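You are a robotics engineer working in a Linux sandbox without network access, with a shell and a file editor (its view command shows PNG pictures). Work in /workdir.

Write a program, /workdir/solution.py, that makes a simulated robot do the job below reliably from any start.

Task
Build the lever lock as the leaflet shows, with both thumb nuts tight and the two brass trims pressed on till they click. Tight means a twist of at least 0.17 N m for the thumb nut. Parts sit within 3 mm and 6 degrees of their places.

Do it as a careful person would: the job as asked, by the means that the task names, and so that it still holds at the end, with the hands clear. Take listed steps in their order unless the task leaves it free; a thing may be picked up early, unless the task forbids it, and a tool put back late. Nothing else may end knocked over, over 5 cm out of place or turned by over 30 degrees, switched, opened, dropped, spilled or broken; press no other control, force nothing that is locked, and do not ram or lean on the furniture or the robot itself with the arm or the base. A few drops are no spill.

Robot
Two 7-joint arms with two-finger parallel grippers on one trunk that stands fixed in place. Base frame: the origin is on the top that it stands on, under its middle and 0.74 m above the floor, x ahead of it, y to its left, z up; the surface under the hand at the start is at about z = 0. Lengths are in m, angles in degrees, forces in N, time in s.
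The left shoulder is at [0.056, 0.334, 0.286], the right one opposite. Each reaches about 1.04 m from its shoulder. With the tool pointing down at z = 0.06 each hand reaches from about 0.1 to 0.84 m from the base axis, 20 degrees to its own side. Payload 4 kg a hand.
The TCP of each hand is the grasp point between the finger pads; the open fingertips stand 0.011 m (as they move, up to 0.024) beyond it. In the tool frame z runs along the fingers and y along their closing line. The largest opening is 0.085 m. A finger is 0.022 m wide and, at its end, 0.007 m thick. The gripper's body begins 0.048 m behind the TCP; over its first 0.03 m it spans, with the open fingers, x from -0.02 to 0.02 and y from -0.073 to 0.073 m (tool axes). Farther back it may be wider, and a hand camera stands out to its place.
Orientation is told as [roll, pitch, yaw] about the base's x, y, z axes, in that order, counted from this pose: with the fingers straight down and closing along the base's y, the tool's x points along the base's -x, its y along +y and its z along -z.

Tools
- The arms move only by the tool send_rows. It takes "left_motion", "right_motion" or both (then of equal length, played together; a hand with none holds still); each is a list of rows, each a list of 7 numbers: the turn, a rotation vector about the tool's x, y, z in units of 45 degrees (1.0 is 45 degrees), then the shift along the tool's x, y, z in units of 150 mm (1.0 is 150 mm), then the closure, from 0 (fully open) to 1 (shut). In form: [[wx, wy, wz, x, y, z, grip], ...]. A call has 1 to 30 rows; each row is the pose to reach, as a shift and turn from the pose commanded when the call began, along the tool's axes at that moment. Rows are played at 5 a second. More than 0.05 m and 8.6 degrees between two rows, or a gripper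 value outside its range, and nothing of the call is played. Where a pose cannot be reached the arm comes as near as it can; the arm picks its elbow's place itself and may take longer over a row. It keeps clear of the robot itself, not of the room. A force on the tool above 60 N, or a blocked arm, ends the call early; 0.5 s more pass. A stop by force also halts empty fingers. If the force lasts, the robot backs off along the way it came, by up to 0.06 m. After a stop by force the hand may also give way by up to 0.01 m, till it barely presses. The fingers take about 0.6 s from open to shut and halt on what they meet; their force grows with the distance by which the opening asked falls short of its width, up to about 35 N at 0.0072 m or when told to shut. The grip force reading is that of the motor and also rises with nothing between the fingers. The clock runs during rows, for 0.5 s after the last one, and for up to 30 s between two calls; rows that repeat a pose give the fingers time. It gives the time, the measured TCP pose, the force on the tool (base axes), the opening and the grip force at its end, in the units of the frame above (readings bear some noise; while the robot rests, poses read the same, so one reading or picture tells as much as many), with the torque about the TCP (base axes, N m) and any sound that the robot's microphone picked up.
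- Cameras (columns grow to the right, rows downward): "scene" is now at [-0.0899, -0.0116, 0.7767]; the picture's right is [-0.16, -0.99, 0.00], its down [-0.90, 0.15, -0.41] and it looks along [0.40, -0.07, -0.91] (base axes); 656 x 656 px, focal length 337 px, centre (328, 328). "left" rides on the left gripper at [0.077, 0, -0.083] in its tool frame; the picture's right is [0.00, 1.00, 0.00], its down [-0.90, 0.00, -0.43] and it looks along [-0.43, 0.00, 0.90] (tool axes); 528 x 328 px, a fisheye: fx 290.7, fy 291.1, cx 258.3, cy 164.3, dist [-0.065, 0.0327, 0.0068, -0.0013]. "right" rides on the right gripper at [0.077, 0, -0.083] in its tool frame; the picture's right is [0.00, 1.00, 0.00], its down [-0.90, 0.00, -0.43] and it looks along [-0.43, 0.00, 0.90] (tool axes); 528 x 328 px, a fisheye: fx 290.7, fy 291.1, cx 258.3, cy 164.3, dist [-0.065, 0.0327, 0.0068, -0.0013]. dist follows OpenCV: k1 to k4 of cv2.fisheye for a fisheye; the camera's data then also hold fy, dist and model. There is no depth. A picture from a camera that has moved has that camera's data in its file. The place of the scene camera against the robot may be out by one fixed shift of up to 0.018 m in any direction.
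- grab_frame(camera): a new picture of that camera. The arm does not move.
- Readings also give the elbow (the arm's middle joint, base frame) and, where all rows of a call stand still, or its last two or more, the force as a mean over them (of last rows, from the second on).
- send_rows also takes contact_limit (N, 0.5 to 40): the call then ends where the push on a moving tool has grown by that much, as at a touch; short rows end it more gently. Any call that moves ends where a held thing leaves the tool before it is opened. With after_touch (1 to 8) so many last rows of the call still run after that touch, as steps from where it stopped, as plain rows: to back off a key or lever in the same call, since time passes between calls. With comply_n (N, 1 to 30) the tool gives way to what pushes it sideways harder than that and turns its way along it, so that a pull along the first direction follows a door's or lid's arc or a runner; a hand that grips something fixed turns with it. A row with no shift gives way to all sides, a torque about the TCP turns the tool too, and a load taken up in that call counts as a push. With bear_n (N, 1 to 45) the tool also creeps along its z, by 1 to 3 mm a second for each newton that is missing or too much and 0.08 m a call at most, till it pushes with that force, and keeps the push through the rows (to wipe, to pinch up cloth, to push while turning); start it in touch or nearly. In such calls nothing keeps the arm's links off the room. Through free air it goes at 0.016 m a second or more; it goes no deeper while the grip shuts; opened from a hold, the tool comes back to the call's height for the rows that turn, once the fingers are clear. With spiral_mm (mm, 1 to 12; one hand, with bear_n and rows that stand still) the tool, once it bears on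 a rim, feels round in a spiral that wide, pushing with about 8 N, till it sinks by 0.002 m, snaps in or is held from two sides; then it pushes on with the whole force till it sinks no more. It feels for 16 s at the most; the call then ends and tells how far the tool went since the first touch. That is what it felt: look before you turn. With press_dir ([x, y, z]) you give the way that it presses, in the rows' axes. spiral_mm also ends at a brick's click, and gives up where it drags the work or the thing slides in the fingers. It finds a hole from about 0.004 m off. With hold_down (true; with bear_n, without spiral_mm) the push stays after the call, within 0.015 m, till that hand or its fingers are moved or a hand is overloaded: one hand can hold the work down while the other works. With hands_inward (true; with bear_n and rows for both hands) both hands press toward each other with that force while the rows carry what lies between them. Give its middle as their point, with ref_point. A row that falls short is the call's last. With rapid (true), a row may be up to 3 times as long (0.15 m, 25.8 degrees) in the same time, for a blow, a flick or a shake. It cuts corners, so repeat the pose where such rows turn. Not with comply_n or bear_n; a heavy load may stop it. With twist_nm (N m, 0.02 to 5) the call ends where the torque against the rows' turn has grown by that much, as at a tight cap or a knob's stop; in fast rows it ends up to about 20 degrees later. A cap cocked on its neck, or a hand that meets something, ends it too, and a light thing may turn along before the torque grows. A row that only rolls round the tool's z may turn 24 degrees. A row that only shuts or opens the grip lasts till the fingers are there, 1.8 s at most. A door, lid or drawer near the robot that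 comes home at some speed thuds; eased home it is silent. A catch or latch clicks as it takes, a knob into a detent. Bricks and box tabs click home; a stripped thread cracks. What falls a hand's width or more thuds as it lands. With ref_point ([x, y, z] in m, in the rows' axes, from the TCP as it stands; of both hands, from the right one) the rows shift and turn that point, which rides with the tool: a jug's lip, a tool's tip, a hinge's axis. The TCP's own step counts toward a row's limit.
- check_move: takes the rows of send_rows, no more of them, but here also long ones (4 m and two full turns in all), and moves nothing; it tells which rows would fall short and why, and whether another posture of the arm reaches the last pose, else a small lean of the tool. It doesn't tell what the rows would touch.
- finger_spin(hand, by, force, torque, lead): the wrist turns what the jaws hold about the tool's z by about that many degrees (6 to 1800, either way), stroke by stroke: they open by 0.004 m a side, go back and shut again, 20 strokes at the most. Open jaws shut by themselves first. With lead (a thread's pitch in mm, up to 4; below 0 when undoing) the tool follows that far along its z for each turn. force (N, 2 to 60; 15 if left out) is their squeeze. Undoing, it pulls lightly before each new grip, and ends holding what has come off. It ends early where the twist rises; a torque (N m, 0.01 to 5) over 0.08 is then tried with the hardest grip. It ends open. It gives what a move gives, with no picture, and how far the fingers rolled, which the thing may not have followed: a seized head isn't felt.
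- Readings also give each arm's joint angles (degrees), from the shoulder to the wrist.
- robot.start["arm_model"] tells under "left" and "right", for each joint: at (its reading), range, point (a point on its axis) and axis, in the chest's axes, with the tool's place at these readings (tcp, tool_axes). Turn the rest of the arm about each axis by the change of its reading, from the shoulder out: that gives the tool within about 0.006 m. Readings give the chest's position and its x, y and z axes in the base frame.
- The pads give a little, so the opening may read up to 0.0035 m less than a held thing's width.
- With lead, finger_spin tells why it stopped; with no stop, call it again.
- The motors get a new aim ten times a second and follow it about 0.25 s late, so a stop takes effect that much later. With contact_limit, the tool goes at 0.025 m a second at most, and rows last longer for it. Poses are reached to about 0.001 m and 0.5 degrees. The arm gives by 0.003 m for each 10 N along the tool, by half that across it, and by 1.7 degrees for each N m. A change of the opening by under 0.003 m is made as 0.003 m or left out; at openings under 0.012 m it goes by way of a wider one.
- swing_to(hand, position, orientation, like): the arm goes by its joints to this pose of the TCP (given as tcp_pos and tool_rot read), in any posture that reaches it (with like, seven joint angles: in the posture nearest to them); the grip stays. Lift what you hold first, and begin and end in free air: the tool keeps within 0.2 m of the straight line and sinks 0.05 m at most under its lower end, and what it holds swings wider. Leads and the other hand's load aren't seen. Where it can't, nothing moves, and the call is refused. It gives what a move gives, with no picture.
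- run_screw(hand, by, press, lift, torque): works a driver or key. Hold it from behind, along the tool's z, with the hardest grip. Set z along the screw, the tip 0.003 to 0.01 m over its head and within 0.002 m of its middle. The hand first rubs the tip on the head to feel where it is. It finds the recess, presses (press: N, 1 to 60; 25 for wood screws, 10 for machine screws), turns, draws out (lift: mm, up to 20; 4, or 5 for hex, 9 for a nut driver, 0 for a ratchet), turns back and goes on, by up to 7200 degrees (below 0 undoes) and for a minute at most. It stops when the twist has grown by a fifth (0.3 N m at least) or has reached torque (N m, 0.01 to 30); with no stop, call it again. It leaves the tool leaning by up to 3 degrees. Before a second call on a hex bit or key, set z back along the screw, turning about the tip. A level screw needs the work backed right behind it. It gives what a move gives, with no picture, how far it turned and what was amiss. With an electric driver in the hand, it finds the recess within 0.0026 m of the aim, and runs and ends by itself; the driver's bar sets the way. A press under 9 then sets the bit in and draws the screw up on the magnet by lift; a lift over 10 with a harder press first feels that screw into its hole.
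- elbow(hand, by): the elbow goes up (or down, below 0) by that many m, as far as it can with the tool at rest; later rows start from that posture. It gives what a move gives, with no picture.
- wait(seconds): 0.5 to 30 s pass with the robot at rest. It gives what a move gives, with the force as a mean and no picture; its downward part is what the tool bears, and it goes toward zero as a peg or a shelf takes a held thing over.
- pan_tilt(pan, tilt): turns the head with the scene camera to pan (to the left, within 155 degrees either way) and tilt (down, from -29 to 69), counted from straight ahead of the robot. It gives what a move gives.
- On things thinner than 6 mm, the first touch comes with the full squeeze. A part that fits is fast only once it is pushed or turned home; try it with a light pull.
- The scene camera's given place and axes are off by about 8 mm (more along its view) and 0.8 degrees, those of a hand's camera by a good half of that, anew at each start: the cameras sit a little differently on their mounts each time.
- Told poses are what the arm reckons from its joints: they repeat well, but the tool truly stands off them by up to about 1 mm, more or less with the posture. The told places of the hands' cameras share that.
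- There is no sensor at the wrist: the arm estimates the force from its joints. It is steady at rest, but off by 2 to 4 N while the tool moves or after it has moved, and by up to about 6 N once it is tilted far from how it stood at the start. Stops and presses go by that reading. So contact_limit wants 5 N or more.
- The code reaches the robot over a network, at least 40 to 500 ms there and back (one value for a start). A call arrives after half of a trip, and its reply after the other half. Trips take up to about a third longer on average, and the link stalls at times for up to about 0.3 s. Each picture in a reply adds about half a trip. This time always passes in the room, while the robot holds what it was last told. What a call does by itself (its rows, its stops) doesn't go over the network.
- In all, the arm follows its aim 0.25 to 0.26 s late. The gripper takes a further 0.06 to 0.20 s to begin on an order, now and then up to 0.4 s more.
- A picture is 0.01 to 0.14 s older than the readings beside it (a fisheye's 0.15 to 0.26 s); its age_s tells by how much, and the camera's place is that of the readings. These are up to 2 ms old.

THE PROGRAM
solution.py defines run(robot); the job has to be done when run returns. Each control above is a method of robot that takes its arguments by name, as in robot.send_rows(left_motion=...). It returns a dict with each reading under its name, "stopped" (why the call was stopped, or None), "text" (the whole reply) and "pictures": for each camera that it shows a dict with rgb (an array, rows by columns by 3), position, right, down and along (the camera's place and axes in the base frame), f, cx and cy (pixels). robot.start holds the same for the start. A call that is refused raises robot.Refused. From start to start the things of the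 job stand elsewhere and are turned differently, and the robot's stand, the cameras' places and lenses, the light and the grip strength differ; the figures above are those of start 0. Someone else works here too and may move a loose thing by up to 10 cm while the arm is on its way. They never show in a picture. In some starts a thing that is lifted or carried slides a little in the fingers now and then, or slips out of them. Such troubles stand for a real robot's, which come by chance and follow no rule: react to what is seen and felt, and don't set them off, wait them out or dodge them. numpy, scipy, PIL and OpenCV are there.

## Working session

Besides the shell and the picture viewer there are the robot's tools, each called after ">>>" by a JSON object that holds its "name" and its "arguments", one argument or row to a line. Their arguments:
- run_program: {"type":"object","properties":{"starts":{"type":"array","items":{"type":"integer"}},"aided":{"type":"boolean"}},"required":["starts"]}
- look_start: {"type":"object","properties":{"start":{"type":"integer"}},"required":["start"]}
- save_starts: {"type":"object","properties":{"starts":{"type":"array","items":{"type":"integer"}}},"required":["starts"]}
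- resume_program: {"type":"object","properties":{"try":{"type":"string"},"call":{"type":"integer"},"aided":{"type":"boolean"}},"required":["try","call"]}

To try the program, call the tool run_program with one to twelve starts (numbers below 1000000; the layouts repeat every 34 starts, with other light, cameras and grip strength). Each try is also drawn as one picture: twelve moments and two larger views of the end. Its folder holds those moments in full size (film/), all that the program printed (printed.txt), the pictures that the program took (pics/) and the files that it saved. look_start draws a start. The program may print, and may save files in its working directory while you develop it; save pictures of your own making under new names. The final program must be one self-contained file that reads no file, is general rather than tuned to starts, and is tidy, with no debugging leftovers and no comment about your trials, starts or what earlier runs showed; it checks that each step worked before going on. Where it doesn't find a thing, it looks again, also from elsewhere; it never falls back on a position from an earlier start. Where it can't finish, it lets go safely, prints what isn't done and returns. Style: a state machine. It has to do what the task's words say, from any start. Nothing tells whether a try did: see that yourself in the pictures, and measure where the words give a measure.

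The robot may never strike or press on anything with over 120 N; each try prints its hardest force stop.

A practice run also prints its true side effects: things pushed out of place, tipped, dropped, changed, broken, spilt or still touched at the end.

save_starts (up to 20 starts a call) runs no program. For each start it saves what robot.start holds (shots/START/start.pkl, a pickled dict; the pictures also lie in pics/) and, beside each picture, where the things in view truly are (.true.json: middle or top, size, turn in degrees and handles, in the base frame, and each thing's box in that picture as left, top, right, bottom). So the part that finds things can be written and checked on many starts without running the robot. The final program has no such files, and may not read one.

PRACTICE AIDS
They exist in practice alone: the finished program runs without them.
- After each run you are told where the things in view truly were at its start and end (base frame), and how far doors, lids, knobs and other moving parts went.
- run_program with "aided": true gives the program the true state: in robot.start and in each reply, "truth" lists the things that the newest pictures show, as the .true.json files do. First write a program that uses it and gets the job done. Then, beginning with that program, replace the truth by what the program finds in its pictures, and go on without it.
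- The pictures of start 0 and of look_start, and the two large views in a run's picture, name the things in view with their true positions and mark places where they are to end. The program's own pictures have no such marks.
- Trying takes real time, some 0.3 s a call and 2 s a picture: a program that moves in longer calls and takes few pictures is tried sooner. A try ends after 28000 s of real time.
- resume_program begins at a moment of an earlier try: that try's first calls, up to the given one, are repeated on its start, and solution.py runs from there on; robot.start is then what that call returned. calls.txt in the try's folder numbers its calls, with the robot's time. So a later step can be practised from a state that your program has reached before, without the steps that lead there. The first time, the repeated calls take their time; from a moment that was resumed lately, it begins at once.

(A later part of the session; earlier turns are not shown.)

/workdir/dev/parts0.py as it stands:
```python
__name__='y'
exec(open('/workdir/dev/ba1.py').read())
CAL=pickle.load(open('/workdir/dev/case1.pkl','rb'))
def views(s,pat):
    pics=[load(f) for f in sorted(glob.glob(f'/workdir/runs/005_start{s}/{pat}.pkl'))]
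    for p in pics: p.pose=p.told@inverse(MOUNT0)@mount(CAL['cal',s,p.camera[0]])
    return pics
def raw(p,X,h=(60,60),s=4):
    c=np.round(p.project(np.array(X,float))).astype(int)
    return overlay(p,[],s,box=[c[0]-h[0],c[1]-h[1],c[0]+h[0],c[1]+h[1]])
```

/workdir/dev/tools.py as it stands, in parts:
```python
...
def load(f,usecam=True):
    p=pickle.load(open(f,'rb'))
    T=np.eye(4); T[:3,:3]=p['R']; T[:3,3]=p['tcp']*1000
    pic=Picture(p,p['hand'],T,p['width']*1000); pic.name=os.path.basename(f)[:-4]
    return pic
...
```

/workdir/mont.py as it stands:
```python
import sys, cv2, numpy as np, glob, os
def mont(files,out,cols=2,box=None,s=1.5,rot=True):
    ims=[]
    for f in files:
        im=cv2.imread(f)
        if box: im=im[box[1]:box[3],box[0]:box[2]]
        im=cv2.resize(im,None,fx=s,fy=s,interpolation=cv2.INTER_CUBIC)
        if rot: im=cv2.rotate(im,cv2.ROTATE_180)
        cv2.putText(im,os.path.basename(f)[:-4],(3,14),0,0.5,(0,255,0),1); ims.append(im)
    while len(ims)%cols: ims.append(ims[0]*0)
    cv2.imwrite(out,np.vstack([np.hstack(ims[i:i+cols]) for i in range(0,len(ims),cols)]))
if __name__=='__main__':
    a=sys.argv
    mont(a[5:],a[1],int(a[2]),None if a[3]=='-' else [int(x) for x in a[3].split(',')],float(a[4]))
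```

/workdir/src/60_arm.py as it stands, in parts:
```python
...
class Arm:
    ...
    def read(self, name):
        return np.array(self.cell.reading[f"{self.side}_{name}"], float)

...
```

```bash
cd /workdir && cat dev/tools.py dev/bot.py dev/parts1.py solution.py; cat shots/0/pics/*scene.true.json | head -120
```

```text
import sys, os, glob, pickle, time
sys.path.insert(0,'/workdir/dev')
for _f in sorted(glob.glob('/workdir/src/[1-8]*.py')):
    exec(compile(open(_f).read(),_f,'exec'))
np.set_printoptions(precision=2,suppress=True,linewidth=200)
def load(f,usecam=True):
    p=pickle.load(open(f,'rb'))
    T=np.eye(4); T[:3,:3]=p['R']; T[:3,3]=p['tcp']*1000
    pic=Picture(p,p['hand'],T,p['width']*1000); pic.name=os.path.basename(f)[:-4]
    return pic
def overlay(pic,items,s=4,pad=25,box=None,rot=True,others=()):
    """items: (shape,pose) list -> BGR crop with the model edges drawn"""
    uvs=[]
    for sh,T in items:
        idx,_=pic.visible(sh,T,[o for o in list(items)+list(others) if o[0] is not sh])
        uvs.append(pic.project(apply(T,sh.points[idx])))
    if box is None:
        a=np.concatenate(uvs); c=(a.min(0)+a.max(0))/2 if len(a) else np.array([260,160])
        if np.ndim(pad): h=np.array(pad)
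        else: h=(a.max(0)-a.min(0))/2+pad
        box=[*np.round(c-h).astype(int),*(np.round(c-h).astype(int)+np.round(2*h).astype(int))]
    M=np.array([[s,0,-box[0]*s+(s-1)/2],[0,s,-box[1]*s+(s-1)/2]],float)
    im=cv2.warpAffine(np.ascontiguousarray(pic.rgb[:,:,::-1]),M,(int((box[2]-box[0])*s),int((box[3]-box[1])*s)),flags=cv2.INTER_CUBIC)
    for k,uv in enumerate(uvs):
        for q in uv@M[:,:2].T+M[:,2]:
            cv2.circle(im,tuple(np.round(q*16).astype(int)),10,[(0,255,0),(255,0,255),(0,0,255),(255,255,0)][k%4],-1,cv2.LINE_AA,4)
    if rot: im=cv2.rotate(im,cv2.ROTATE_180)
    cv2.putText(im,getattr(pic,'name',''),(3,14),0,0.5,(0,255,255),1)
    return im
def tile(ims,out,cols=3):
    h=max(i.shape[0] for i in ims); w=max(i.shape[1] for i in ims)
    ims=[cv2.copyMakeBorder(i,0,h-i.shape[0],0,w-i.shape[1],0) for i in ims]
    while len(ims)%cols: ims.append(ims[0]*0)
    cv2.imwrite(out,np.vstack([np.hstack(ims[i:i+cols]) for i in range(0,len(ims),cols)]))
def rectify(pic,T,x0,x1,y0,y1,res=0.1,grid=5):
    u,v=np.meshgrid(np.arange(x0,x1,res),np.arange(y1,y0,-res))
    m=pic.project(apply(T,np.stack([u,v,0*u],-1))).astype(np.float32)
    im=cv2.remap(np.ascontiguousarray(pic.rgb[:,:,::-1]),m[...,0],m[...,1],cv2.INTER_CUBIC)
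    if grid:
        for x in range(int(np.ceil(x0/grid)*grid),int(x1)+1,grid):
            for y in range(int(np.ceil(y0/grid)*grid),int(y1)+1,grid):
                cv2.circle(im,(round((x-x0)/res),round((y1-y)/res)),3 if x==0 and y==0 else 1,(0,0,255) if x%10==0 and y%10==0 else (0,255,0),-1)
            if x%10==0: cv2.putText(im,str(x),(round((x-x0)/res)-8,im.shape[0]-3),0,0.4,(255,255,0),1)
        for y in range(int(np.ceil(y0/10)*10),int(y1)+1,10): cv2.putText(im,str(y),(1,round((y1-y)/res)+4),0,0.4,(255,255,0),1)
    cv2.putText(im,getattr(pic,'name',''),(30,14),0,0.5,(0,255,255),1)
    return im
def mount(x): return shift(77,0,-83)@nudge(x)@shift(-77,0,83)@MOUNT0
MOUNT0=np.eye(4); MOUNT0[:3,:3]=np.array([[0,1,0],[-.9026,0,-.4305],[-.4305,0,.9026]]).T; MOUNT0[:3,3]=[77,0,-83]
exec(open('/workdir/dev/tools.py').read())


class Bot:
    def __init__(s,robot): s.r=robot; s.last=robot.start; s.g={'left':0.,'right':0.}
    def call(s,name,**k):
        r=getattr(s.r,name)(**k)
        if 'left_tcp_pos' in r: s.last=r
        return r
    def tool(s,h):
        T=shift(*np.array(s.last[h+'_tcp_pos'])*1000); T[:3,:3]=Rotation.from_euler('xyz',s.last[h+'_tool_rot'],degrees=True).as_matrix(); return T@DOWN
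    def row(s,h,D): return [*map(float,rotation_vector(D)/45),*map(float,D[:3,3]/150),float(s.g[h])]
    def move(s,h,T,g=None,step=45,hold=0,**k):
        if g is not None: s.g[h]=g
        D=inverse(s.tool(h))@T; x=np.r_[D[:3,3],rotation_vector(D)]
        n=max(1,int(np.ceil(max(length(x[:3])/step,length(x[3:])/8))))
        if n+hold>30:
            s.move(h,s.tool(h)@nudge(x/2),step=step,**k); return s.move(h,T,step=step,hold=hold,**k)
        r=s.call('send_rows',**{h+'_motion':[s.row(h,nudge(x*min(i,n)/n)) for i in range(1,n+hold+1)]},**k)
        if r['stopped']: print('STOPPED',r['stopped'])
        return r
    def swing(s,h,T,**k):
        return s.call('swing_to',hand=h,position=list(map(float,T[:3,3]/1000)),orientation=list(map(float,Rotation.from_matrix((T@inverse(DOWN))[:3,:3]).as_euler('xyz',degrees=True))),**k)
    def snap(s,h,name):
        r=s.call('grab_frame',camera=h); pic=dict(r['pictures'][h])
        if h!='scene':
            T=s.tool(h); pic['tcp'],pic['R']=T[:3,3]/1000,T[:3,:3]; pic['width']=s.last[h+'_width']
        pic['hand']=h; pic['last']={k:v for k,v in s.last.items() if k not in('pictures','truth')}
        pickle.dump(pic,open(name+'.pkl','wb')); cv2.imwrite(name+'.png',pic['rgb'][:,:,::-1])
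        return pic
exec(open('/workdir/dev/parts0.py').read())
def keyhole(r,w,l,y0=0):
    a=np.degrees(np.arcsin(w/r))
    n=np.radians(np.linspace(-90+a,270-a,30))
    return np.r_[np.c_[r*np.cos(n),y0+r*np.sin(n)],[(-w,y0-l),(w,y0-l)]]
def barrel(p):
    a=np.radians(np.linspace(-90+np.degrees(np.arcsin(p['w']/p['R'])),270-np.degrees(np.arcsin(p['w']/p['R'])),34))
    return Shape(prism(np.r_[np.c_[p['R']*np.cos(a),p['R']*np.sin(a)],keyhole(p['r'],p['w'],1)[:-2][::-1]],0,p['h']))
M={}
M['latch']=(lambda p:Shape(prism([(p['x0'],p['w']),(p['x1'],-p['w']),(p['x2'],-p['w']),(p['x2'],p['w'])],0,p['h']),block(p['x2'],p['x3'],-p['s'],p['s'],0,p['h2']),block(p['x3'],p['x4'],p['y0'],p['y1'],0,p['h3'])),
  dict(x0=-62.5,x1=-50.5,x2=-30,x3=54,x4=62,w=10,s=4,h=18,h2=16,h3=16,y0=-18,y1=10),['x4'],[(0,'latch_l*',planar(237,137,0,92)),(1,'latch_l*',planar(377,279,0,-77))])
M['dead']=(lambda p:Shape(block(p['x0'],p['x1'],-p['w'],p['w'],0,p['h']),block(p['x1'],p['x2'],-p['s'],p['s'],0,p['t']),disc(0,0,p['r'],0,p['t'],True),block(p['a'],p['b'],-p['c'],p['c'],p['t'],p['h2'])),
  dict(x0=-87,x1=-54,x2=12,w=14,s=12,h=18,t=3,r=4,a=-38,b=-32,c=3,h2=24),[],[(1,'dead_l*',planar(296,71,0,2))])
M['foll']=(lambda p:Shape(disc(0,0,p['R'],0,p['h']),block(-p['s'],p['s'],-p['s'],p['s'],0,p['h'],True),prism(apply(turn(z=p['a']),np.c_[rectangle(10.3,p['l'],-p['w'],p['w']),[0]*4])[:,:2],p['z0'],p['z1'])),
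  dict(R=10.8,h=22,s=4.4,a=114,l=32,w=3.2,z0=4,z1=13),[],[(1,'foll_l*',planar(372,147,0,44)@shift(2,-10.5))])
M['snib']=(lambda p:Shape(block(p['x0'],-p['n'],-p['w'],p['w'],0,p['h']),block(-p['n'],p['n'],-p['s'],p['s'],0,p['h2']),block(p['n'],p['x1'],-p['v'],p['v'],0,p['h'])),
  dict(x0=-17,x1=11,n=2.5,w=9,s=5,v=11,h=20,h2=19),[],[(1,'snib_l*',planar(440,78,0,136)@shift(2,0.5))])
M['barrel']=(barrel,dict(R=8.7,r=3.8,w=2.1,h=22),[],[(1,'barrel_l*',planar(579,150,0,150)@shift(-1,1))])
ring=lambda p:Shape(disc(0,0,p['R'],0,p['h']),disc(0,0,p['r'],0,p['h'],True))
M['rose']=(ring,dict(R=16.5,r=6.7,h=8),[],[(0,'rose_l*',planar(223,28))])
M['nut']=(ring,dict(R=12,r=3,h=12),[],[(0,'nut_l*',planar(450,89))])
M['sleeve']=(ring,dict(R=7.2,r=3.4,h=25),[],[(0,'sleeve_r*',planar(217,-213))])
M['oval']=(lambda p:Shape(prism(arc(0,p['c'],p['a'],radius_y=p['b']),0,p['h']),prism(keyhole(p['r'],p['w'],p['l']),0,p['h'],True)),dict(a=11.7,b=16.5,c=-4,h=8,r=4.4,w=2.6,l=14.5),[],[(0,'oval_l*',planar(420,151.5,0,55))])
def lever(p):
    return Shape(prism(np.r_[[(p['x0'],p['w']),(p['x0'],-p['w']),(p['a'],-p['w']),(p['b'],p['d']),(p['c'],p['d']),(p['e'],-p['w']),(0,-p['w'])],arc(0,0,p['R'],-70,70),[(0,p['w'])]],p['z'],p['z']+p['t']),disc(0,0,p['r'],p['z'],p['z']+p['t'],True),
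       prism([(p['g0'],-p['g']),(p['g1'],-p['g']),(p['g1'],p['ga']),(p['g2'],p['ga']),(p['g2'],-p['g']),(p['g3'],-p['g']),(p['g3'],p['g']),(p['g2'],p['g']),(p['g2'],p['gb']),(p['g1'],p['gb']),(p['g1'],p['g']),(p['g0'],p['g'])],p['z'],p['z']+p['t'],True))
LP=dict(x0=-50.3,w=12.8,a=-25,b=-19,c=-8.5,e=-3.5,d=-8.8,R=12,r=4,t=4,z=16,g0=-39.5,g1=-31.5,g2=-25,g3=-16.7,g=4.3,ga=-3,gb=1)
for n,pat,x,y,d,ga in [('purple','lever1[ats]',425,-111,-8.8,-3),('green','lever0[ats]',425,-17,-11.8,0.2),('blue','lever2[ats]',425,-205,-8,-4),('red','lever1[us]',481,-111,-10.8,-0.8),('yellow','lever0[us]',481,-17,-9.8,-1.8)]:
    M[n]=(lever,dict(LP,d=d,ga=ga,gb=ga+3.9),[],[(0,pat,planar(x-.4,y-19,0,-90))])
def plate(p):
    t=p['t']
    return Shape(block(-p['a'],p['a'],-p['b'],p['b'],0,t),block(p['i']-p['a'],p['a']-p['i'],p['i']-p['b'],p['b']-p['i'],t-.01,t,True),block(p['h0'],p['h1'],p['h2'],p['h3'],t,p['h']),
      disc(p['fx'],p['fy'],p['fo'],t,p['z']),disc(p['fx'],p['fy'],p['fi'],t,p['z'],True),prism(arc(p['ox'],p['oy'],p['oa'],radius_y=p['ob']),t,p['z']),prism(arc(p['ox'],p['oy'],p['oa']-p['ow'],radius_y=p['ob']-p['ow']),t,p['z'],True),
      disc(p['fx'],p['fy'],p['fr'],t-.01,t,True),disc(p['s1x'],p['s1y'],p['sr'],t-.01,t,True),disc(p['s2x'],p['s2y'],p['sr'],t-.01,t,True))
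M['plate']=(plate,dict(a=80,b=60,t=3,i=3,h0=-38,h1=3,h2=5,h3=19,h=17,fx=28,fy=-8,fo=19.5,fi=17.5,z=5,ox=-22,oy=-38,oa=14.5,ob=19.5,ow=2,fr=6.7,s1x=-56,s1y=-40,s2x=60,s2y=12,sr=3.6),[],[(1,'plate_r*',planar(254,-378,0,109)@shift(0.5,.5))])
def key(p):
    return Shape(prism(arc(0,p['c'],p['a'],radius_y=p['b']),-p['t'],p['t']),prism(arc(0,p['c2'],p['a2'],radius_y=p['b2']),-p['t'],p['t'],True),pose=turn(z=90)@turn(x=90))
M['key']=(key,dict(c=67,a=16,b=13,c2=69,a2=8.5,b2=6,t=2.5),[],[(0,'key*',planar(452,-298,0,-94))])
def knob(p):
    return Shape(block(-p['s'],p['s'],-p['s'],p['s'],0,p['z0']),lathe(0,0,[(p['r0'],p['z0']),(p['r0'],p['z1']),(p['r1'],p['z1']+1.5),(p['r1'],p['z2']),(p['r3'],p['z2']+3),(p['r4'],p['z2']+7),(p['r5'],p['z2']+12),(p['r6'],p['z2']+17),(p['r7'],p['h']-1.5),(p['r8'],p['h'])]))
M['knob']=(knob,dict(s=3.7,z0=34,r0=10,z1=37,r1=6.5,z2=46,r3=12.5,r4=16.5,r5=18,r6=17,r7=14,r8=9,h=68),[],[(1,'knob*',planar(553,-415,0,6)),(0,'knob*',shift(507,-376,12)@turn(y=76)@shift(0,0,-34))])
def coarse(pics,sh,T,free):
    from scipy.optimize import minimize
    for sig in (4,2):
        G=[cv2.GaussianBlur(np.minimum(np.sqrt(cv2.Sobel(p.image,cv2.CV_32F,1,0)**2+cv2.Sobel(p.image,cv2.CV_32F,0,1)**2).max(2),80),(0,0),sig) for p in pics]
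        vis=[p.visible(sh,T,finger_block(p))[0] for p in pics]
        def TT(x):
            s=np.zeros(6); s[list(free)]=x; return T@nudge(s)
        f=lambda x:-sum(cv2.remap(g,p.project(apply(TT(x),sh.points[i])).astype(np.float32)[None],None,cv2.INTER_LINEAR).sum() for p,g,i in zip(pics,G,vis) if len(i))
        T=TT(minimize(f,np.zeros(len(free)),method='Nelder-Mead',options=dict(initial_simplex=np.r_[np.zeros((1,len(free))),np.eye(len(free))],xatol=0.05,fatol=5)).x)
    return T
ims=[]
for n in sys.argv[1:] or M:
    b,par,fx,sets=M[n]
    for s,pat,T in sets:
        pics=views(s,pat); free=(0,1,5) if tilt_of(T)<1 else range(6)
        T=coarse(pics,b(par),T,free)
        print(n,end=' ')
        q,Ts=joint_fit(pics,b,par,T,free_pose=free,fixed=fx,percam=False,reaches=(3,3,2,2,1.5,1.2,1,1),others=finger_block)
        print('   ',Ts[0][:3,3],round(yaw_of(Ts[0]),1))
    k=min(1,len(pics)-1); im=overlay(pics[k],[(b(q),Ts[0])],4,8,others=finger_block(pics[k])); f=min(1,440/max(im.shape[:2])) if not sys.argv[1:] else 1; ims.append(cv2.resize(im,None,fx=f,fy=f,interpolation=cv2.INTER_AREA))
tile(ims,'/workdir/v/a.png',4)
exec(open('/workdir/dev/bot.py').read())
def run(robot):
    b=Bot(robot)
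    L={h:Limb(robot.start['arm_model'][h],robot.start['chest position']) for h in ('left','right')}
    print(vars(L['left']))
    def st(h,tag=''):
        l=b.last; print(tag,h,b.tool(h)[:3,3],l[h+'_tool_rot'],'F',l[h+'_ft_force'],'J',l[h+'_joint angles'],'t',l['time_s'],flush=True)
    def go(h,T,sw=0,fl=False):
        q=L[h].joints(T,sw,fl); t=time.time()
        try: r=b.swing(h,T,like=[float(x) for x in q])
        except robot.Refused as e: print('REFUSED',e); return
        print('want',T[:3,3],q,'%.1fs'%(time.time()-t),r['stopped'],[x for x in r['text'].split('\n') if ': [' not in x and not x.startswith(('left_','right_','time'))]); st(h,'   ')
    def P(x,y,z,yaw=0,lean=0): return planar(x,y,z,yaw)@turn(y=-lean)@DOWN
    for h in L: print(L[h].links(np.array(b.last[h+'_joint angles']))[2][:3,3],b.tool(h)[:3,3])
    if b.tool('left')[1,3]<400:
        go('left',P(250,560,350,200))
        go('right',P(294,-110,200,-90))
        go('right',P(294,-110,200,90))
        go('right',P(294,-110,200,180))
        go('right',P(250,-400,200,180),25)
        go('right',P(294,-110,200,180),-25)
        go('right',P(294,-110,200,180))
        b.move('right',P(294,-110,130,180),g=0); p=b.snap('right','case'); 
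        pic=load('case.pkl'); pic.pose=pic.tool@mount(pickle.load(open('/workdir/dev/case1.pkl','rb'))['cal',0,'r'])
        C=fit([pic],CASE,planar(293.5,-110.5,0,-90),[3,3,3,1,1,1]); print(C[:3,3],rotation_vector(C))
        C=planar(*C[:2,3],0,yaw_of(C))
        b.move('right',C@P(40,-25,130,90),g=1)
        for depth in (3,10,16,21):
            z=RIM-depth+23.7
            b.move('right',C@P(40,-30,z+30,90)); b.move('right',C@P(40,-30,z,90))
            r=b.move('right',C@P(40,-52,z,90),step=1.5,contact_limit=6,hold=0)
            b.call('wait',seconds=0.5)
            print('depth',depth,'thickness',56.15+apply(inverse(C),b.tool('right')[:3,3])[1],b.last['right_ft_force'])
            b.move('right',C@P(40,-30,z,90))
        b.move('right',C@P(40,-30,130,90))
        b.move('right',P(294,-110,130,180),g=0); p=b.snap('right','case2'); 
        pic=load('case2.pkl'); pic.pose=pic.tool@mount(pickle.load(open('/workdir/dev/case1.pkl','rb'))['cal',0,'r'])
        C=fit([pic],CASE,planar(293.5,-110.5,0,-90),[3,3,3,1,1,1]); print(C[:3,3],rotation_vector(C))
    else:
        go('left',P(380,400,300,-100)); go('left',P(380,400,200,180))
        go('right',P(400,-330,300,-170))
        for x,lean,sw in [(310,0,0),(310,0,25),(290,0,25),(270,10,25),(240,15,25),(220,22,25),(220,22,-25)]:
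            go('left',P(x,380,160,190,lean),sw)
            b.move('left',P(x,380,90,190,lean)); st('left','  down'); print('        pred',L['left'].joints(P(x,380,90,190,lean),sw))
            b.move('left',P(x,380,160,190,lean)); st('left','  up')
        go('left',P(380,450,250,200)); go('left',P(200,650,330,250));  go('left',P(-100,600,330,300))
        go('right',P(380,-100,300,-150)); go('right',P(300,250,200,-110))
        for y,lean in [(330,0),(380,10),(410,15),(450,25)]:
            go('right',P(280,y,140,-90,-lean)); b.move('right',P(280,y,90,-90,-lean)); st('right','  down'); b.move('right',P(280,y,140,-90,-lean))
        b.snap('scene','stretch')
        go('right',P(300,200,250,-110))
        go('right',P(230,0,250,180)); b.snap('right','trunk0')
        go('right',P(230,0,400,180,35)); b.snap('right','trunk1')
        go('right',P(200,-100,250,150)); go('right',P(0,-170,250,-90,15)); b.snap('right','trunk2')
        for d in [(0,-130),(0,-110),(0,-100),(0,-90),(0,-80),(0,-70),(100,0),(120,0),(140,0),(80,80),(60,60)]:
            T=P(*d,40,-90 if d[1]<0 else 170)
            print(d,b.call('check_move',right_motion=[b.row('right',inverse(b.tool('right'))@x) for x in ([P(200,-100,250,150),P(200,50,250,170)] if d[1]>=0 else [])+[T]])['text'])
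{"time_s": 0.0, "things": [{"name": "latch bolt", "centre": [0.24, 0.137, 0.009], "size": [0.125, 0.028, 0.018], "yaw": 92.0, "tilt": 0, "foot_top_z": [0.0, 0.018], "box": [218, 342, 272, 361]}, {"name": "latch spring", "centre": [0.387, -0.128, 0.007], "size": [0.032, 0.013, 0.013], "yaw": -140.0, "tilt": 0, "foot_top_z": [0.0, 0.013], "box": [335, 279, 346, 287]}, {"name": "latch follower", "centre": [0.075, 0.079, 0.011], "size": [0.026, 0.041, 0.022], "yaw": 70.0, "tilt": 0, "foot_top_z": [0.0, 0.022], "box": [270, 403, 281, 423]}, {"name": "snib slide", "centre": [0.507, 0.227, 0.01], "size": [0.028, 0.022, 0.02], "yaw": -31.0, "tilt": 0, "foot_top_z": [0.0, 0.02], "box": [199, 258, 212, 271]}, {"name": "dead bolt", "centre": [0.188, 0.255, 0.012], "size": [0.099, 0.028, 0.025], "yaw": 172.0, "tilt": 0, "foot_top_z": [0.0, 0.025], "box": [190, 357, 206, 400]}, {"name": "red lever plate", "centre": [0.481, -0.111, 0.018], "size": [0.063, 0.026, 0.004], "yaw": -90.0, "tilt": 0, "foot_top_z": [0.016, 0.02], "box": [316, 248, 339, 259]}, {"name": "blue lever plate", "centre": [0.425, -0.205, 0.018], "size": [0.063, 0.026, 0.004], "yaw": -90.0, "tilt": 0, "foot_top_z": [0.016, 0.02], "box": [353, 260, 377, 272]}, {"name": "yellow lever plate", "centre": [0.481, -0.017, 0.018], "size": [0.063, 0.026, 0.004], "yaw": -90.0, "tilt": 0, "foot_top_z": [0.016, 0.02], "box": [282, 253, 306, 264]}, {"name": "green lever plate", "centre": [0.425, -0.017, 0.018], "size": [0.063, 0.026, 0.004], "yaw": -90.0, "tilt": 0, "foot_top_z": [0.016, 0.02], "box": [285, 270, 309, 282]}, {"name": "purple lever plate", "centre": [0.425, -0.111, 0.018], "size": [0.063, 0.026, 0.004], "yaw": -90.0, "tilt": 0, "foot_top_z": [0.016, 0.02], "box": [319, 265, 343, 276]}, {"name": "key barrel", "centre":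 [0.16, -0.083, 0.011], "size": [0.017, 0.017, 0.022], "yaw": 5.0, "tilt": 0, "foot_top_z": [0.0, 0.022], "box": [336, 361, 344, 371]}, {"name": "spacer sleeve", "centre": [0.316, -0.475, 0.013], "size": [0.014, 0.014, 0.025], "yaw": 48.0, "tilt": 0, "foot_top_z": [0.0, 0.025], "box": [469, 281, 478, 291]}, {"name": "spacer sleeve", "centre": [0.217, -0.212, 0.013], "size": [0.014, 0.014, 0.025], "yaw": 175.0, "tilt": 0, "foot_top_z": [0.0, 0.025], "box": [383, 331, 390, 340]}, {"name": "clear lock plate", "centre": [0.224, -0.339, 0.009], "size": [0.16, 0.12, 0.017], "yaw": 146.0, "tilt": 0, "foot_top_z": [0.0, 0.017], "box": [401, 294, 464, 363]}, {"name": "spindle knob", "centre": [0.507, -0.376, 0.012], "size": [0.036, 0.036, 0.068], "yaw": 145.0, "tilt": 76, "foot_top_z": [-0.016, 0.04], "box": [410, 222, 422, 244]}, {"name": "lever key", "centre": [0.452, -0.298, 0.044], "size": [0.007, 0.032, 0.072], "yaw": -94.0, "tilt": 0, "foot_top_z": [0.008, 0.08], "box": [396, 236, 402, 253]}]}
```

View /workdir/start0/pics/000_scene.png

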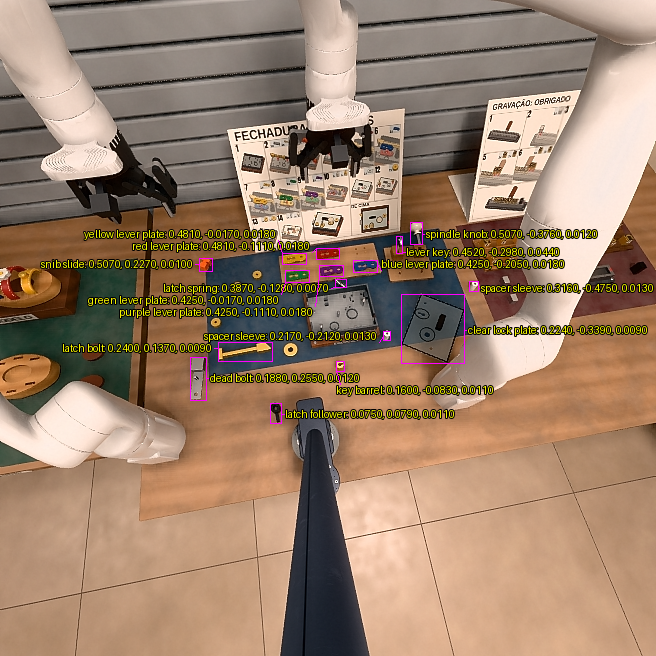

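```bash
cd /workdir && ls runs/004_start0 runs/005_start0 runs/005_start1 | head -150; cat dev/parts0.py
```

```text
runs/004_start0:
calls.txt
case0.pkl
case0.png
film
film.png
leaf0.pkl
leaf0.png
leaf1.pkl
leaf1.png
leaf2.pkl
leaf2.png
leaf3.pkl
leaf3.png
leaf4.pkl
leaf4.png
leaf5.pkl
leaf5.png
leaf6.pkl
leaf6.png
leaf7.pkl
leaf7.png
leaf8.pkl
leaf8.png
pics
printed.txt
solution.py

runs/005_start0:
calls.txt
case_l0a.pkl
case_l0a.png
case_l0b.pkl
case_l0b.png
case_l180a.pkl
case_l180a.png
case_l180b.pkl
case_l180b.png
case_l270a.pkl
case_l270a.png
case_l270b.pkl
case_l270b.png
case_l90a.pkl
case_l90a.png
case_l90b.pkl
case_l90b.png
case_r0a.pkl
case_r0a.png
case_r0b.pkl
case_r0b.png
case_r0s.pkl
case_r0s.png
case_r0t.pkl
case_r0t.png
case_r180a.pkl
case_r180a.png
case_r180b.pkl
case_r180b.png
case_r180s.pkl
case_r180s.png
case_r180t.pkl
case_r180t.png
case_r270a.pkl
case_r270a.png
case_r270b.pkl
case_r270b.png
case_r270s.pkl
case_r270s.png
case_r270t.pkl
case_r270t.png
case_r90a.pkl
case_r90a.png
case_r90b.pkl
case_r90b.png
case_r90s.pkl
case_r90s.png
case_r90t.pkl
case_r90t.png
film
film.png
key0a.pkl
key0a.png
key0s.pkl
key0s.png
key270a.pkl
key270a.png
key270s.pkl
key270s.png
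key90a.pkl
key90a.png
key90s.pkl
key90s.png
knob270a.pkl
knob270a.png
knob270t.pkl
knob270t.png
latch_l0a.pkl
latch_l0a.png
latch_l0s.pkl
latch_l0s.png
latch_l0t.pkl
latch_l0t.png
latch_l180a.pkl
latch_l180a.png
latch_l180t.pkl
latch_l180t.png
latch_l270a.pkl
latch_l270a.png
latch_l90a.pkl
latch_l90a.png
latch_l90s.pkl
latch_l90s.png
lever0a.pkl
lever0a.png
lever0s.pkl
lever0s.png
lever0t.pkl
lever0t.png
lever0u.pkl
lever0u.png
lever1a.pkl
lever1a.png
lever1s.pkl
lever1s.png
lever1t.pkl
lever1t.png
lever1u.pkl
lever1u.png
lever2a.pkl
lever2a.png
lever2s.pkl
lever2s.png
lever2t.pkl
lever2t.png
lever2u.pkl
lever2u.png
nut_l0a.pkl
nut_l0a.png
nut_l0s.pkl
nut_l0s.png
nut_l0t.pkl
nut_l0t.png
nut_l180a.pkl
nut_l180a.png
nut_l180t.pkl
nut_l180t.png
nut_l270a.pkl
nut_l270a.png
nut_l90a.pkl
nut_l90a.png
__name__='y'
exec(open('/workdir/dev/ba1.py').read())
CAL=pickle.load(open('/workdir/dev/case1.pkl','rb'))
def views(s,pat):
    pics=[load(f) for f in sorted(glob.glob(f'/workdir/runs/005_start{s}/{pat}.pkl'))]
    for p in pics: p.pose=p.told@inverse(MOUNT0)@mount(CAL['cal',s,p.camera[0]])
    return pics
def raw(p,X,h=(60,60),s=4):
    c=np.round(p.project(np.array(X,float))).astype(int)
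    return overlay(p,[],s,box=[c[0]-h[0],c[1]-h[1],c[0]+h[0],c[1]+h[1]])
```

```bash
cd /workdir && python mont.py v/a.png 3 - 1.2 runs/004_start0/leaf[0-8].png && python -c "
import cv2; print(cv2.imread('v/a.png').shape)"
```

```text
(1182, 1902, 3)
```

View /workdir/v/a.png

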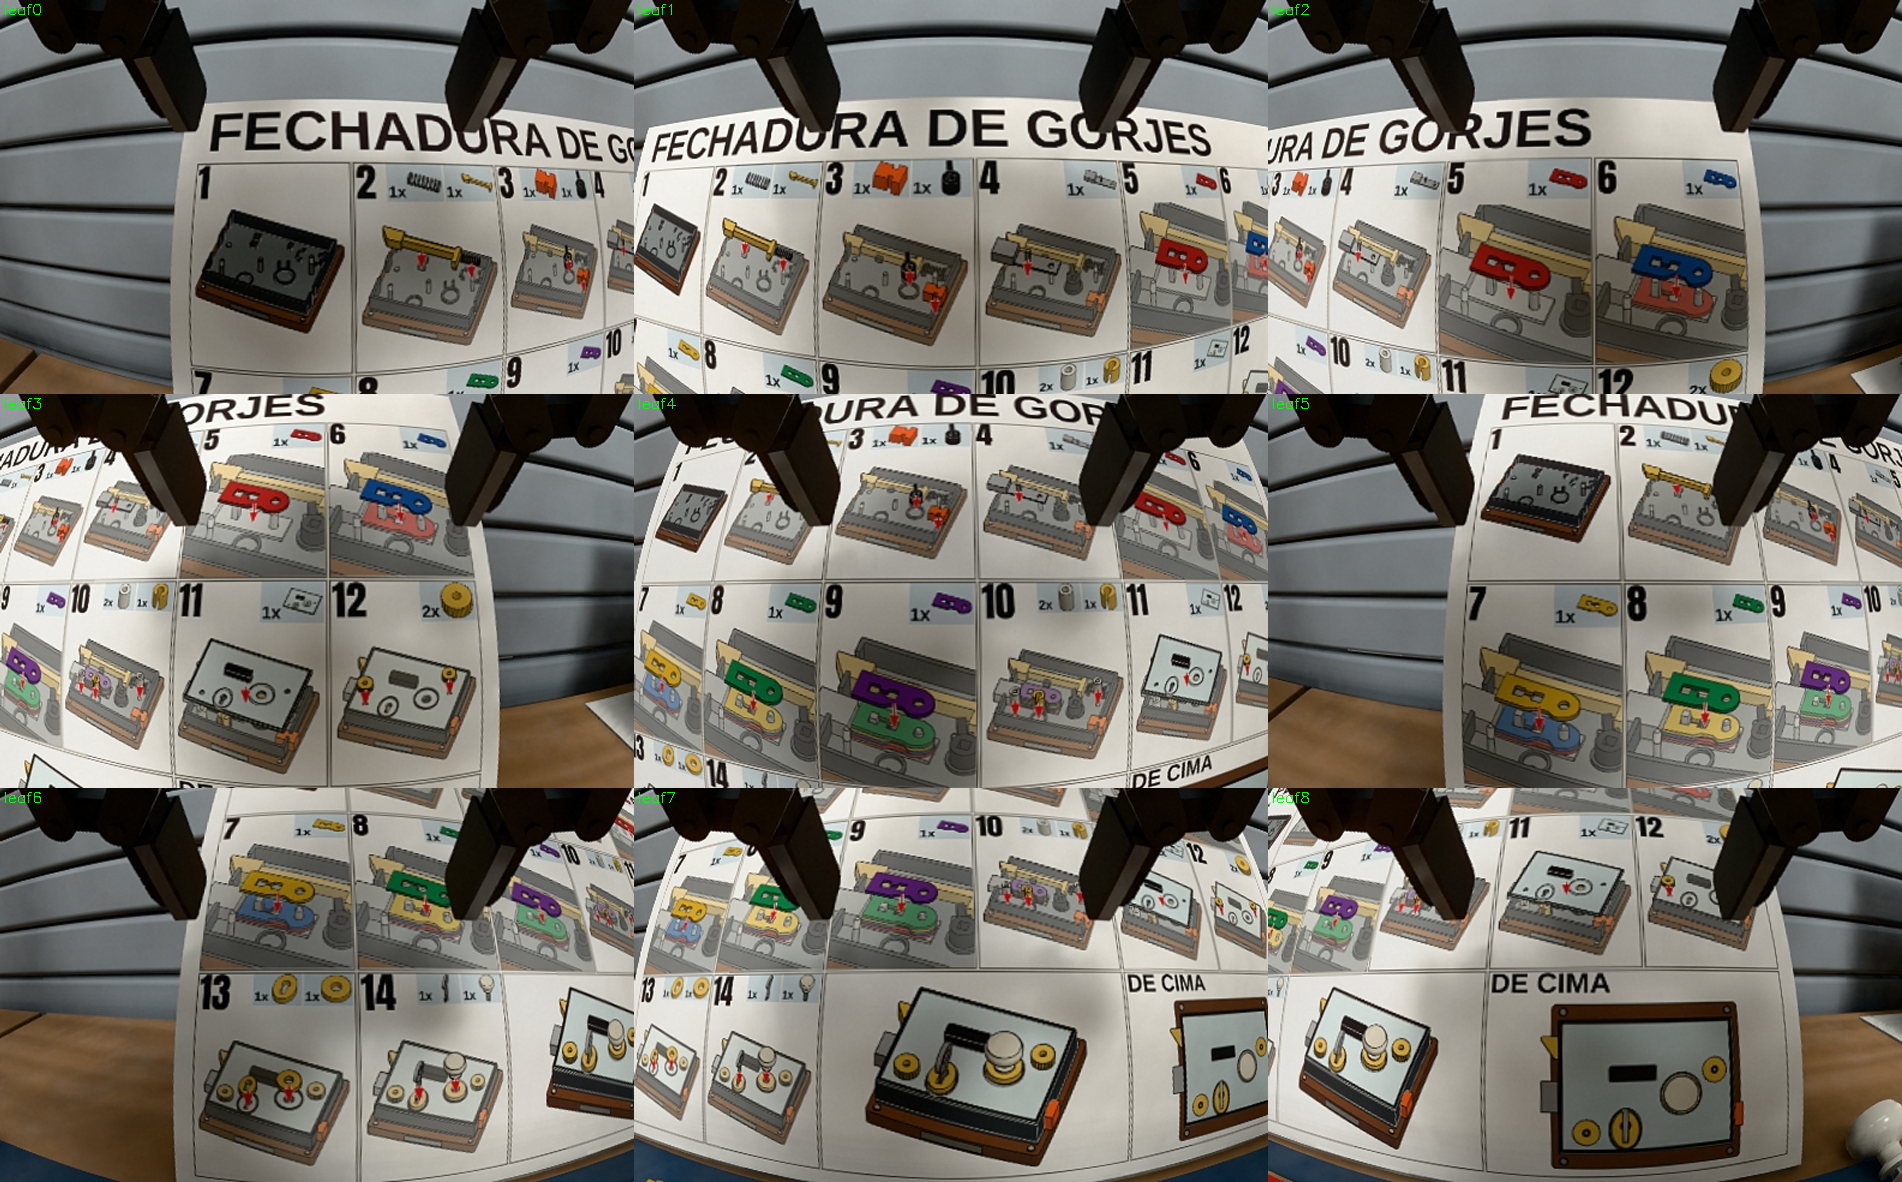

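```bash
cd /workdir && cat > build.sh <<'EOF'
#!/bin/bash
# build.sh [extra dev file] : concatenates src into solution.py
cat /workdir/src/[1-8]*.py "$@" > /workdir/solution.py
python -c "import ast,sys; ast.parse(open('/workdir/solution.py').read())" && wc -l /workdir/solution.py
EOF
chmod +x build.sh
python - <<'EOF'
exec(open('dev/tools.py').read())
s=pickle.load(open('shots/0/start.pkl','rb'))
print(s.keys()); print(s['arm_model']['left']); print(s['text'][:600])
print({k:(v if k!='rgb' else v.shape) for k,v in s['pictures']['left'].items()})
C=pickle.load(open('dev/cases.pkl','rb')); print(type(C), C[0])
for k in range(34):
    s=pickle.load(open(f'shots/{k}/start.pkl','rb'))
    print(k,s['left_tcp_pos'],s['right_tcp_pos'],s['left_tool_rot'][2],s['right_tool_rot'][2],s['head pan, tilt'], np.round(s['left_joint angles']), np.round(s['right_joint angles']))
EOF
```

```text
dict_keys(['stopped', 'text', 'time_s', 'left_tcp_pos', 'left_tool_rot', 'left_ft_force', 'left_wrist_torque', 'left_width', 'left_gripper_force', 'left_joint angles', 'left_elbow', 'right_tcp_pos', 'right_tool_rot', 'right_ft_force', 'right_wrist_torque', 'right_width', 'right_gripper_force', 'right_joint angles', 'right_elbow', 'chest position', 'chest axes', 'head pan, tilt', 'pictures', 'arm_model'])
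{'at': [-42.98, 32.64, -94.61, 94.92, 32.54, 88.3, 126.47], 'range': [[-175.0, 175.0], [-126.0, 126.0], [-175.0, 175.0], [2.0, 145.0], [-175.0, 175.0], [-117.0, 117.0], [-175.0, 175.0]], 'point': [[0.06, 0.33, -0.1283], [0.0563, 0.3339, 0.0], [0.135, 0.416, 0.1772], [0.2138, 0.4901, 0.3578], [0.3333, 0.3192, 0.3551], [0.3961, 0.2339, 0.3521], [0.396, 0.2337, 0.1846]], 'axis': [[0.0, 0.0, -1.0], [-0.6817, 0.7316, 0.0], [0.3946, 0.3677, 0.842], [0.6688, 0.5134, -0.5377], [0.5939, -0.804, -0.029], [0.8044, 0.5942, -0.0001], [0.0004, -0.0007, -1.0]], 'slides': [False, False, False, False, False, False, False], 'tcp': [0.396, 0.2336, 0.0426], 'tool_axes': [[-1.0, 0.0003, -0.0004], [0.0003, 1.0, -0.0007], [0.0004, -0.0007, -1.0]]}
time_s: 0.0
left_tcp_pos: [0.3961, 0.2335, 0.328]
left_tool_rot: [0.0, 0.0, 0.0]
left_ft_force: [0.0, 0.0, 0.0]
left_wrist_torque: [0.0, 0.0, 0.0]
left_width: 0.0852
left_gripper_force: 0.2
left_joint angles: [-43.0, 32.6, -94.6, 94.9, 32.5, 88.3, 126.5]
left_elbow: [0.2141, 0.4901, 0.644]
right_tcp_pos: [0.4474, -0.1071, 0.3184]
right_tool_rot: [0.0, 0.0, -0.1]
right_ft_force: [0.0, 0.0, 0.0]
right_wrist_torque: [0.0, 0.0, 0.0]
right_width: 0.0852
right_gripper_force: 0.2
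right_joint angles: [8.5, 22.2, -32.0, 80.2, 11.8, 80.8, 139.5]
right_elbow: [0.215, -0.3131, 0.6772]
chest position: [0.0
{'position': array([0.32, 0.23, 0.41]), 'right': array([ 0.,  1., -0.]), 'down': array([ 0.9 , -0.  ,  0.43]), 'along': array([ 0.43, -0.  , -0.9 ]), 'f': 290.7, 'cx': 258.3, 'cy': 164.3, 'fy': 291.1, 'dist': array([-0.07,  0.03,  0.01, -0.  ]), 'model': 'fisheye', 'age_s': 0.231, 'rgb': (328, 528, 3)}
<class 'dict'> [[   0.01    1.     -0.    280.73]
 [  -1.      0.01    0.   -103.99]
 [   0.      0.      1.     -4.53]
 [   0.      0.      0.      1.  ]]
0 [0.3961, 0.2335, 0.328] [0.4474, -0.1071, 0.3184] 0.0 -0.1 [-9.4, 66.0] [-43.  33. -95.  95.  32.  88. 126.] [  8.  22. -32.  80.  12.  81. 140.]
1 [0.4837, 0.2485, 0.328] [0.4081, -0.2126, 0.3669] 0.0 -0.1 [-13.8, 67.6] [-31.  32. -71.  81.  30.  88. 142.] [-37.  26. -84.  86.  26.  91. 134.]
2 [0.4331, 0.509, 0.2721] [0.3749, 0.0317, 0.3073] 0.0 -0.1 [37.8, 66.6] [  -6.   17.   26.   94.   -8.   70. -146.] [ 50.  24.   2.  76.  -1.  80. 132.]
3 [0.3602, 0.5136, 0.3331] [0.3749, 0.0291, 0.3096] 0.0 0.0 [38.8, 54.0] [   0.    6.   36.   96.   -4.   79. -144.] [ 49.  24.   0.  76.  -0.  80. 132.]
4 [0.4051, 0.2161, 0.3437] [0.4344, -0.1501, 0.3043] -0.2 0.0 [11.8, 56.0] [ -9.   9. -32.  91.   5.  81. 157.] [ -3.  20. -39.  88.  12.  77. 142.]
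5 [0.3998, 0.4247, 0.3275] [0.3754, 0.0259, 0.3686] -0.1 -0.1 [29.1, 60.9] [  38.    9.   64.   98.   -8.   79. -153.] [ 48.  23.  -0.  67.   0.  91. 132.]
6 [0.4598, 0.2899, 0.3441] [0.4341, -0.1522, 0.3196] 0.0 0.0 [-10.8, 64.4] [-41.  28. -74.  84.  27.  88. 148.] [ -6.  20. -44.  86.  14.  80. 141.]
7 [0.3465, 0.4987, 0.3616] [0.371, 0.061, 0.3192] -0.1 -0.1 [32.3, 58.5] [ -14.    2.   17.   94.   -1.   84. -148.] [ 52.  26.   2.  70.  -1.  84. 129.]
8 [0.5019, 0.5728, 0.2795] [0.3759, 0.0148, 0.2913] 0.1 -0.1 [22.1, 67.1] [  -7.   30.   37.   76.  -18.   80. -136.] [ 47.  23.  -0.  81.   0.  76. 133.]
9 [0.4182, 0.19, 0.2662] [0.4217, -0.1832, 0.3522] 0.2 0.0 [-7.3, 60.2] [ -6.  16. -35.  99.  10.  68. 149.] [-14.  16. -48.  85.  12.  84. 146.]
10 [0.5374, 0.0819, 0.3194] [0.465, -0.2803, 0.2819] 0.0 0.0 [15.5, 57.5] [ 15.  34. -26.  60.  14.  89. 143.] [-41.  39. -84.  92.  39.  85. 134.]
11 [0.402, 0.222, 0.3435] [0.4253, -0.174, 0.3087] 0.0 0.1 [-9.5, 61.9] [-40.  28. -88.  91.  28.  88. 132.] [-10.  18. -45.  90.  13.  77. 144.]
12 [0.4619, 0.2864, 0.3081] [0.4399, -0.1342, 0.2733] 0.0 0.0 [-4.7, 61.7] [-24.  18. -40.  90.  12.  77. 162.] [  2.  22. -36.  90.  13.  72. 140.]
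13 [0.4266, 0.4594, 0.3613] [0.3754, 0.0198, 0.3587] 0.0 0.0 [18.8, 63.6] [   5.   11.   30.   86.   -5.   85. -154.] [ 49.  22.   1.  70.  -0.  89. 133.]
14 [0.4608, 0.4858, 0.2916] [0.3751, 0.0294, 0.3313] -0.1 0.0 [28.0, 57.1] [   6.   20.   39.   89.  -13.   76. -146.] [ 51.  23.   4.  73.  -2.  84. 133.]
15 [0.4651, 0.5387, 0.273] [0.3717, 0.0593, 0.3272] -0.1 -0.1 [13.6, 66.9] [  -7.   23.   30.   86.  -12.   74. -142.] [ 52.  26.   2.  69.  -1.  85. 130.]
16 [0.3565, 0.5157, 0.3493] [0.3734, 0.0449, 0.2716] -0.1 0.1 [38.3, 65.5] [ -12.    5.   23.   94.   -2.   82. -145.] [ 51.  26.   2.  79.  -1.  75. 131.]
17 [0.4223, 0.6217, 0.2817] [0.3766, 0.0057, 0.2996] -0.1 -0.1 [37.9, 64.9] [ -33.   22.    9.   83.   -3.   75. -138.] [ 46.  22.  -1.  81.   0.  77. 133.]
18 [0.4341, 0.152, 0.3019] [0.4138, -0.1986, 0.3636] 0.0 0.1 [-4.1, 57.4] [  4.  18. -30.  89.   9.  76. 146.] [-26.  18. -63.  85.  16.  87. 143.]
19 [0.421, 0.6288, 0.2654] [0.3693, 0.0732, 0.3401] 0.0 0.0 [47.7, 57.4] [ -31.   24.   13.   84.   -5.   72. -136.] [ 56.  27.   6.  65.  -3.  88. 130.]
20 [0.5157, 0.3294, 0.2701] [0.4474, -0.1066, 0.2674] -0.1 0.0 [3.5, 60.9] [  40.   32.   65.   88.  -29.   79. -152.] [  9.  24. -30.  87.  12.  72. 139.]
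21 [0.4209, 0.623, 0.2966] [0.3729, 0.051, 0.2865] -0.1 -0.1 [33.6, 57.7] [ -29.   22.   16.   81.   -6.   78. -135.] [ 51.  26.   1.  76.  -1.  78. 130.]
22 [0.2056, 0.7811, 0.2726] [0.3753, 0.0198, 0.2691] 0.0 0.1 [42.7, 63.7] [ -61.   24.   18.   82.   -8.   74. -101.] [ 48.  24.  -0.  83.   0.  73. 132.]
23 [0.4392, 0.1348, 0.3102] [0.4959, -0.2238, 0.2886] -0.1 0.0 [8.9, 60.5] [  5.  20. -31.  85.  10.  78. 143.] [-21.  30. -55.  84.  24.  79. 144.]
24 [0.4083, 0.2105, 0.3279] [0.4231, -0.1806, 0.3627] 0.0 0.0 [7.3, 59.9] [ -6.  10. -30.  93.   5.  78. 156.] [-14.  16. -49.  83.  12.  86. 145.]
25 [0.4316, 0.158, 0.3105] [0.4122, -0.2033, 0.3323] -0.1 0.1 [-12.2, 60.7] [ -5.  19. -41.  88.  12.  78. 143.] [-31.  22. -72.  90.  21.  83. 138.]
26 [0.4907, 0.5175, 0.2772] [0.3757, 0.0193, 0.3536] 0.0 0.0 [45.6, 64.2] [   7.   28.   48.   84.  -21.   78. -137.] [ 49.  22.   1.  71.  -0.  88. 133.]
27 [0.36, 0.1102, 0.3639] [0.4884, -0.239, 0.2745] -0.1 -0.1 [1.3, 63.6] [ 16.   9. -24.  87.   4.  85. 140.] [-26.  31. -61.  88.  27.  77. 143.]
28 [0.4225, 0.1823, 0.2812] [0.4381, -0.1399, 0.3525] 0.1 0.0 [-9.1, 64.8] [ -1.  15. -29.  96.   8.  71. 150.] [  1.  19. -36.  79.  11.  86. 143.]
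29 [0.2082, 0.7816, 0.2647] [0.3753, 0.0254, 0.3634] -0.1 0.0 [36.7, 56.1] [-57.  25.  23.  84. -10.  73. -99.] [ 48.  22.   0.  68.  -0.  90. 132.]
30 [0.4005, 0.4826, 0.3354] [0.3711, 0.0585, 0.2967] -0.1 0.1 [18.3, 67.6] [  18.   11.   51.   93.   -8.   80. -145.] [ 52.  27.   2.  74.  -1.  80. 130.]
31 [0.3666, 0.5107, 0.3584] [0.3729, 0.0504, 0.3524] 0.0 -0.1 [28.2, 62.9] [  -8.    6.   26.   91.   -3.   84. -146.] [ 51.  25.   1.  66.  -0.  89. 130.]
32 [0.3501, 0.298, 0.3676] [0.3724, -0.0545, 0.3422] 0.0 0.0 [13.9, 63.6] [ 36.  -4.  28.  99.   2.  85. 172.] [ 34.  15. -10.  83.   2.  82. 136.]
33 [0.336, 0.3141, 0.2812] [0.3751, -0.0265, 0.2747] -0.1 0.1 [5.6, 60.0] [-105.  -34.  -68.  112.  -31.   83. -134.] [ 42.  19.  -3.  89.   1.  72. 135.]
```

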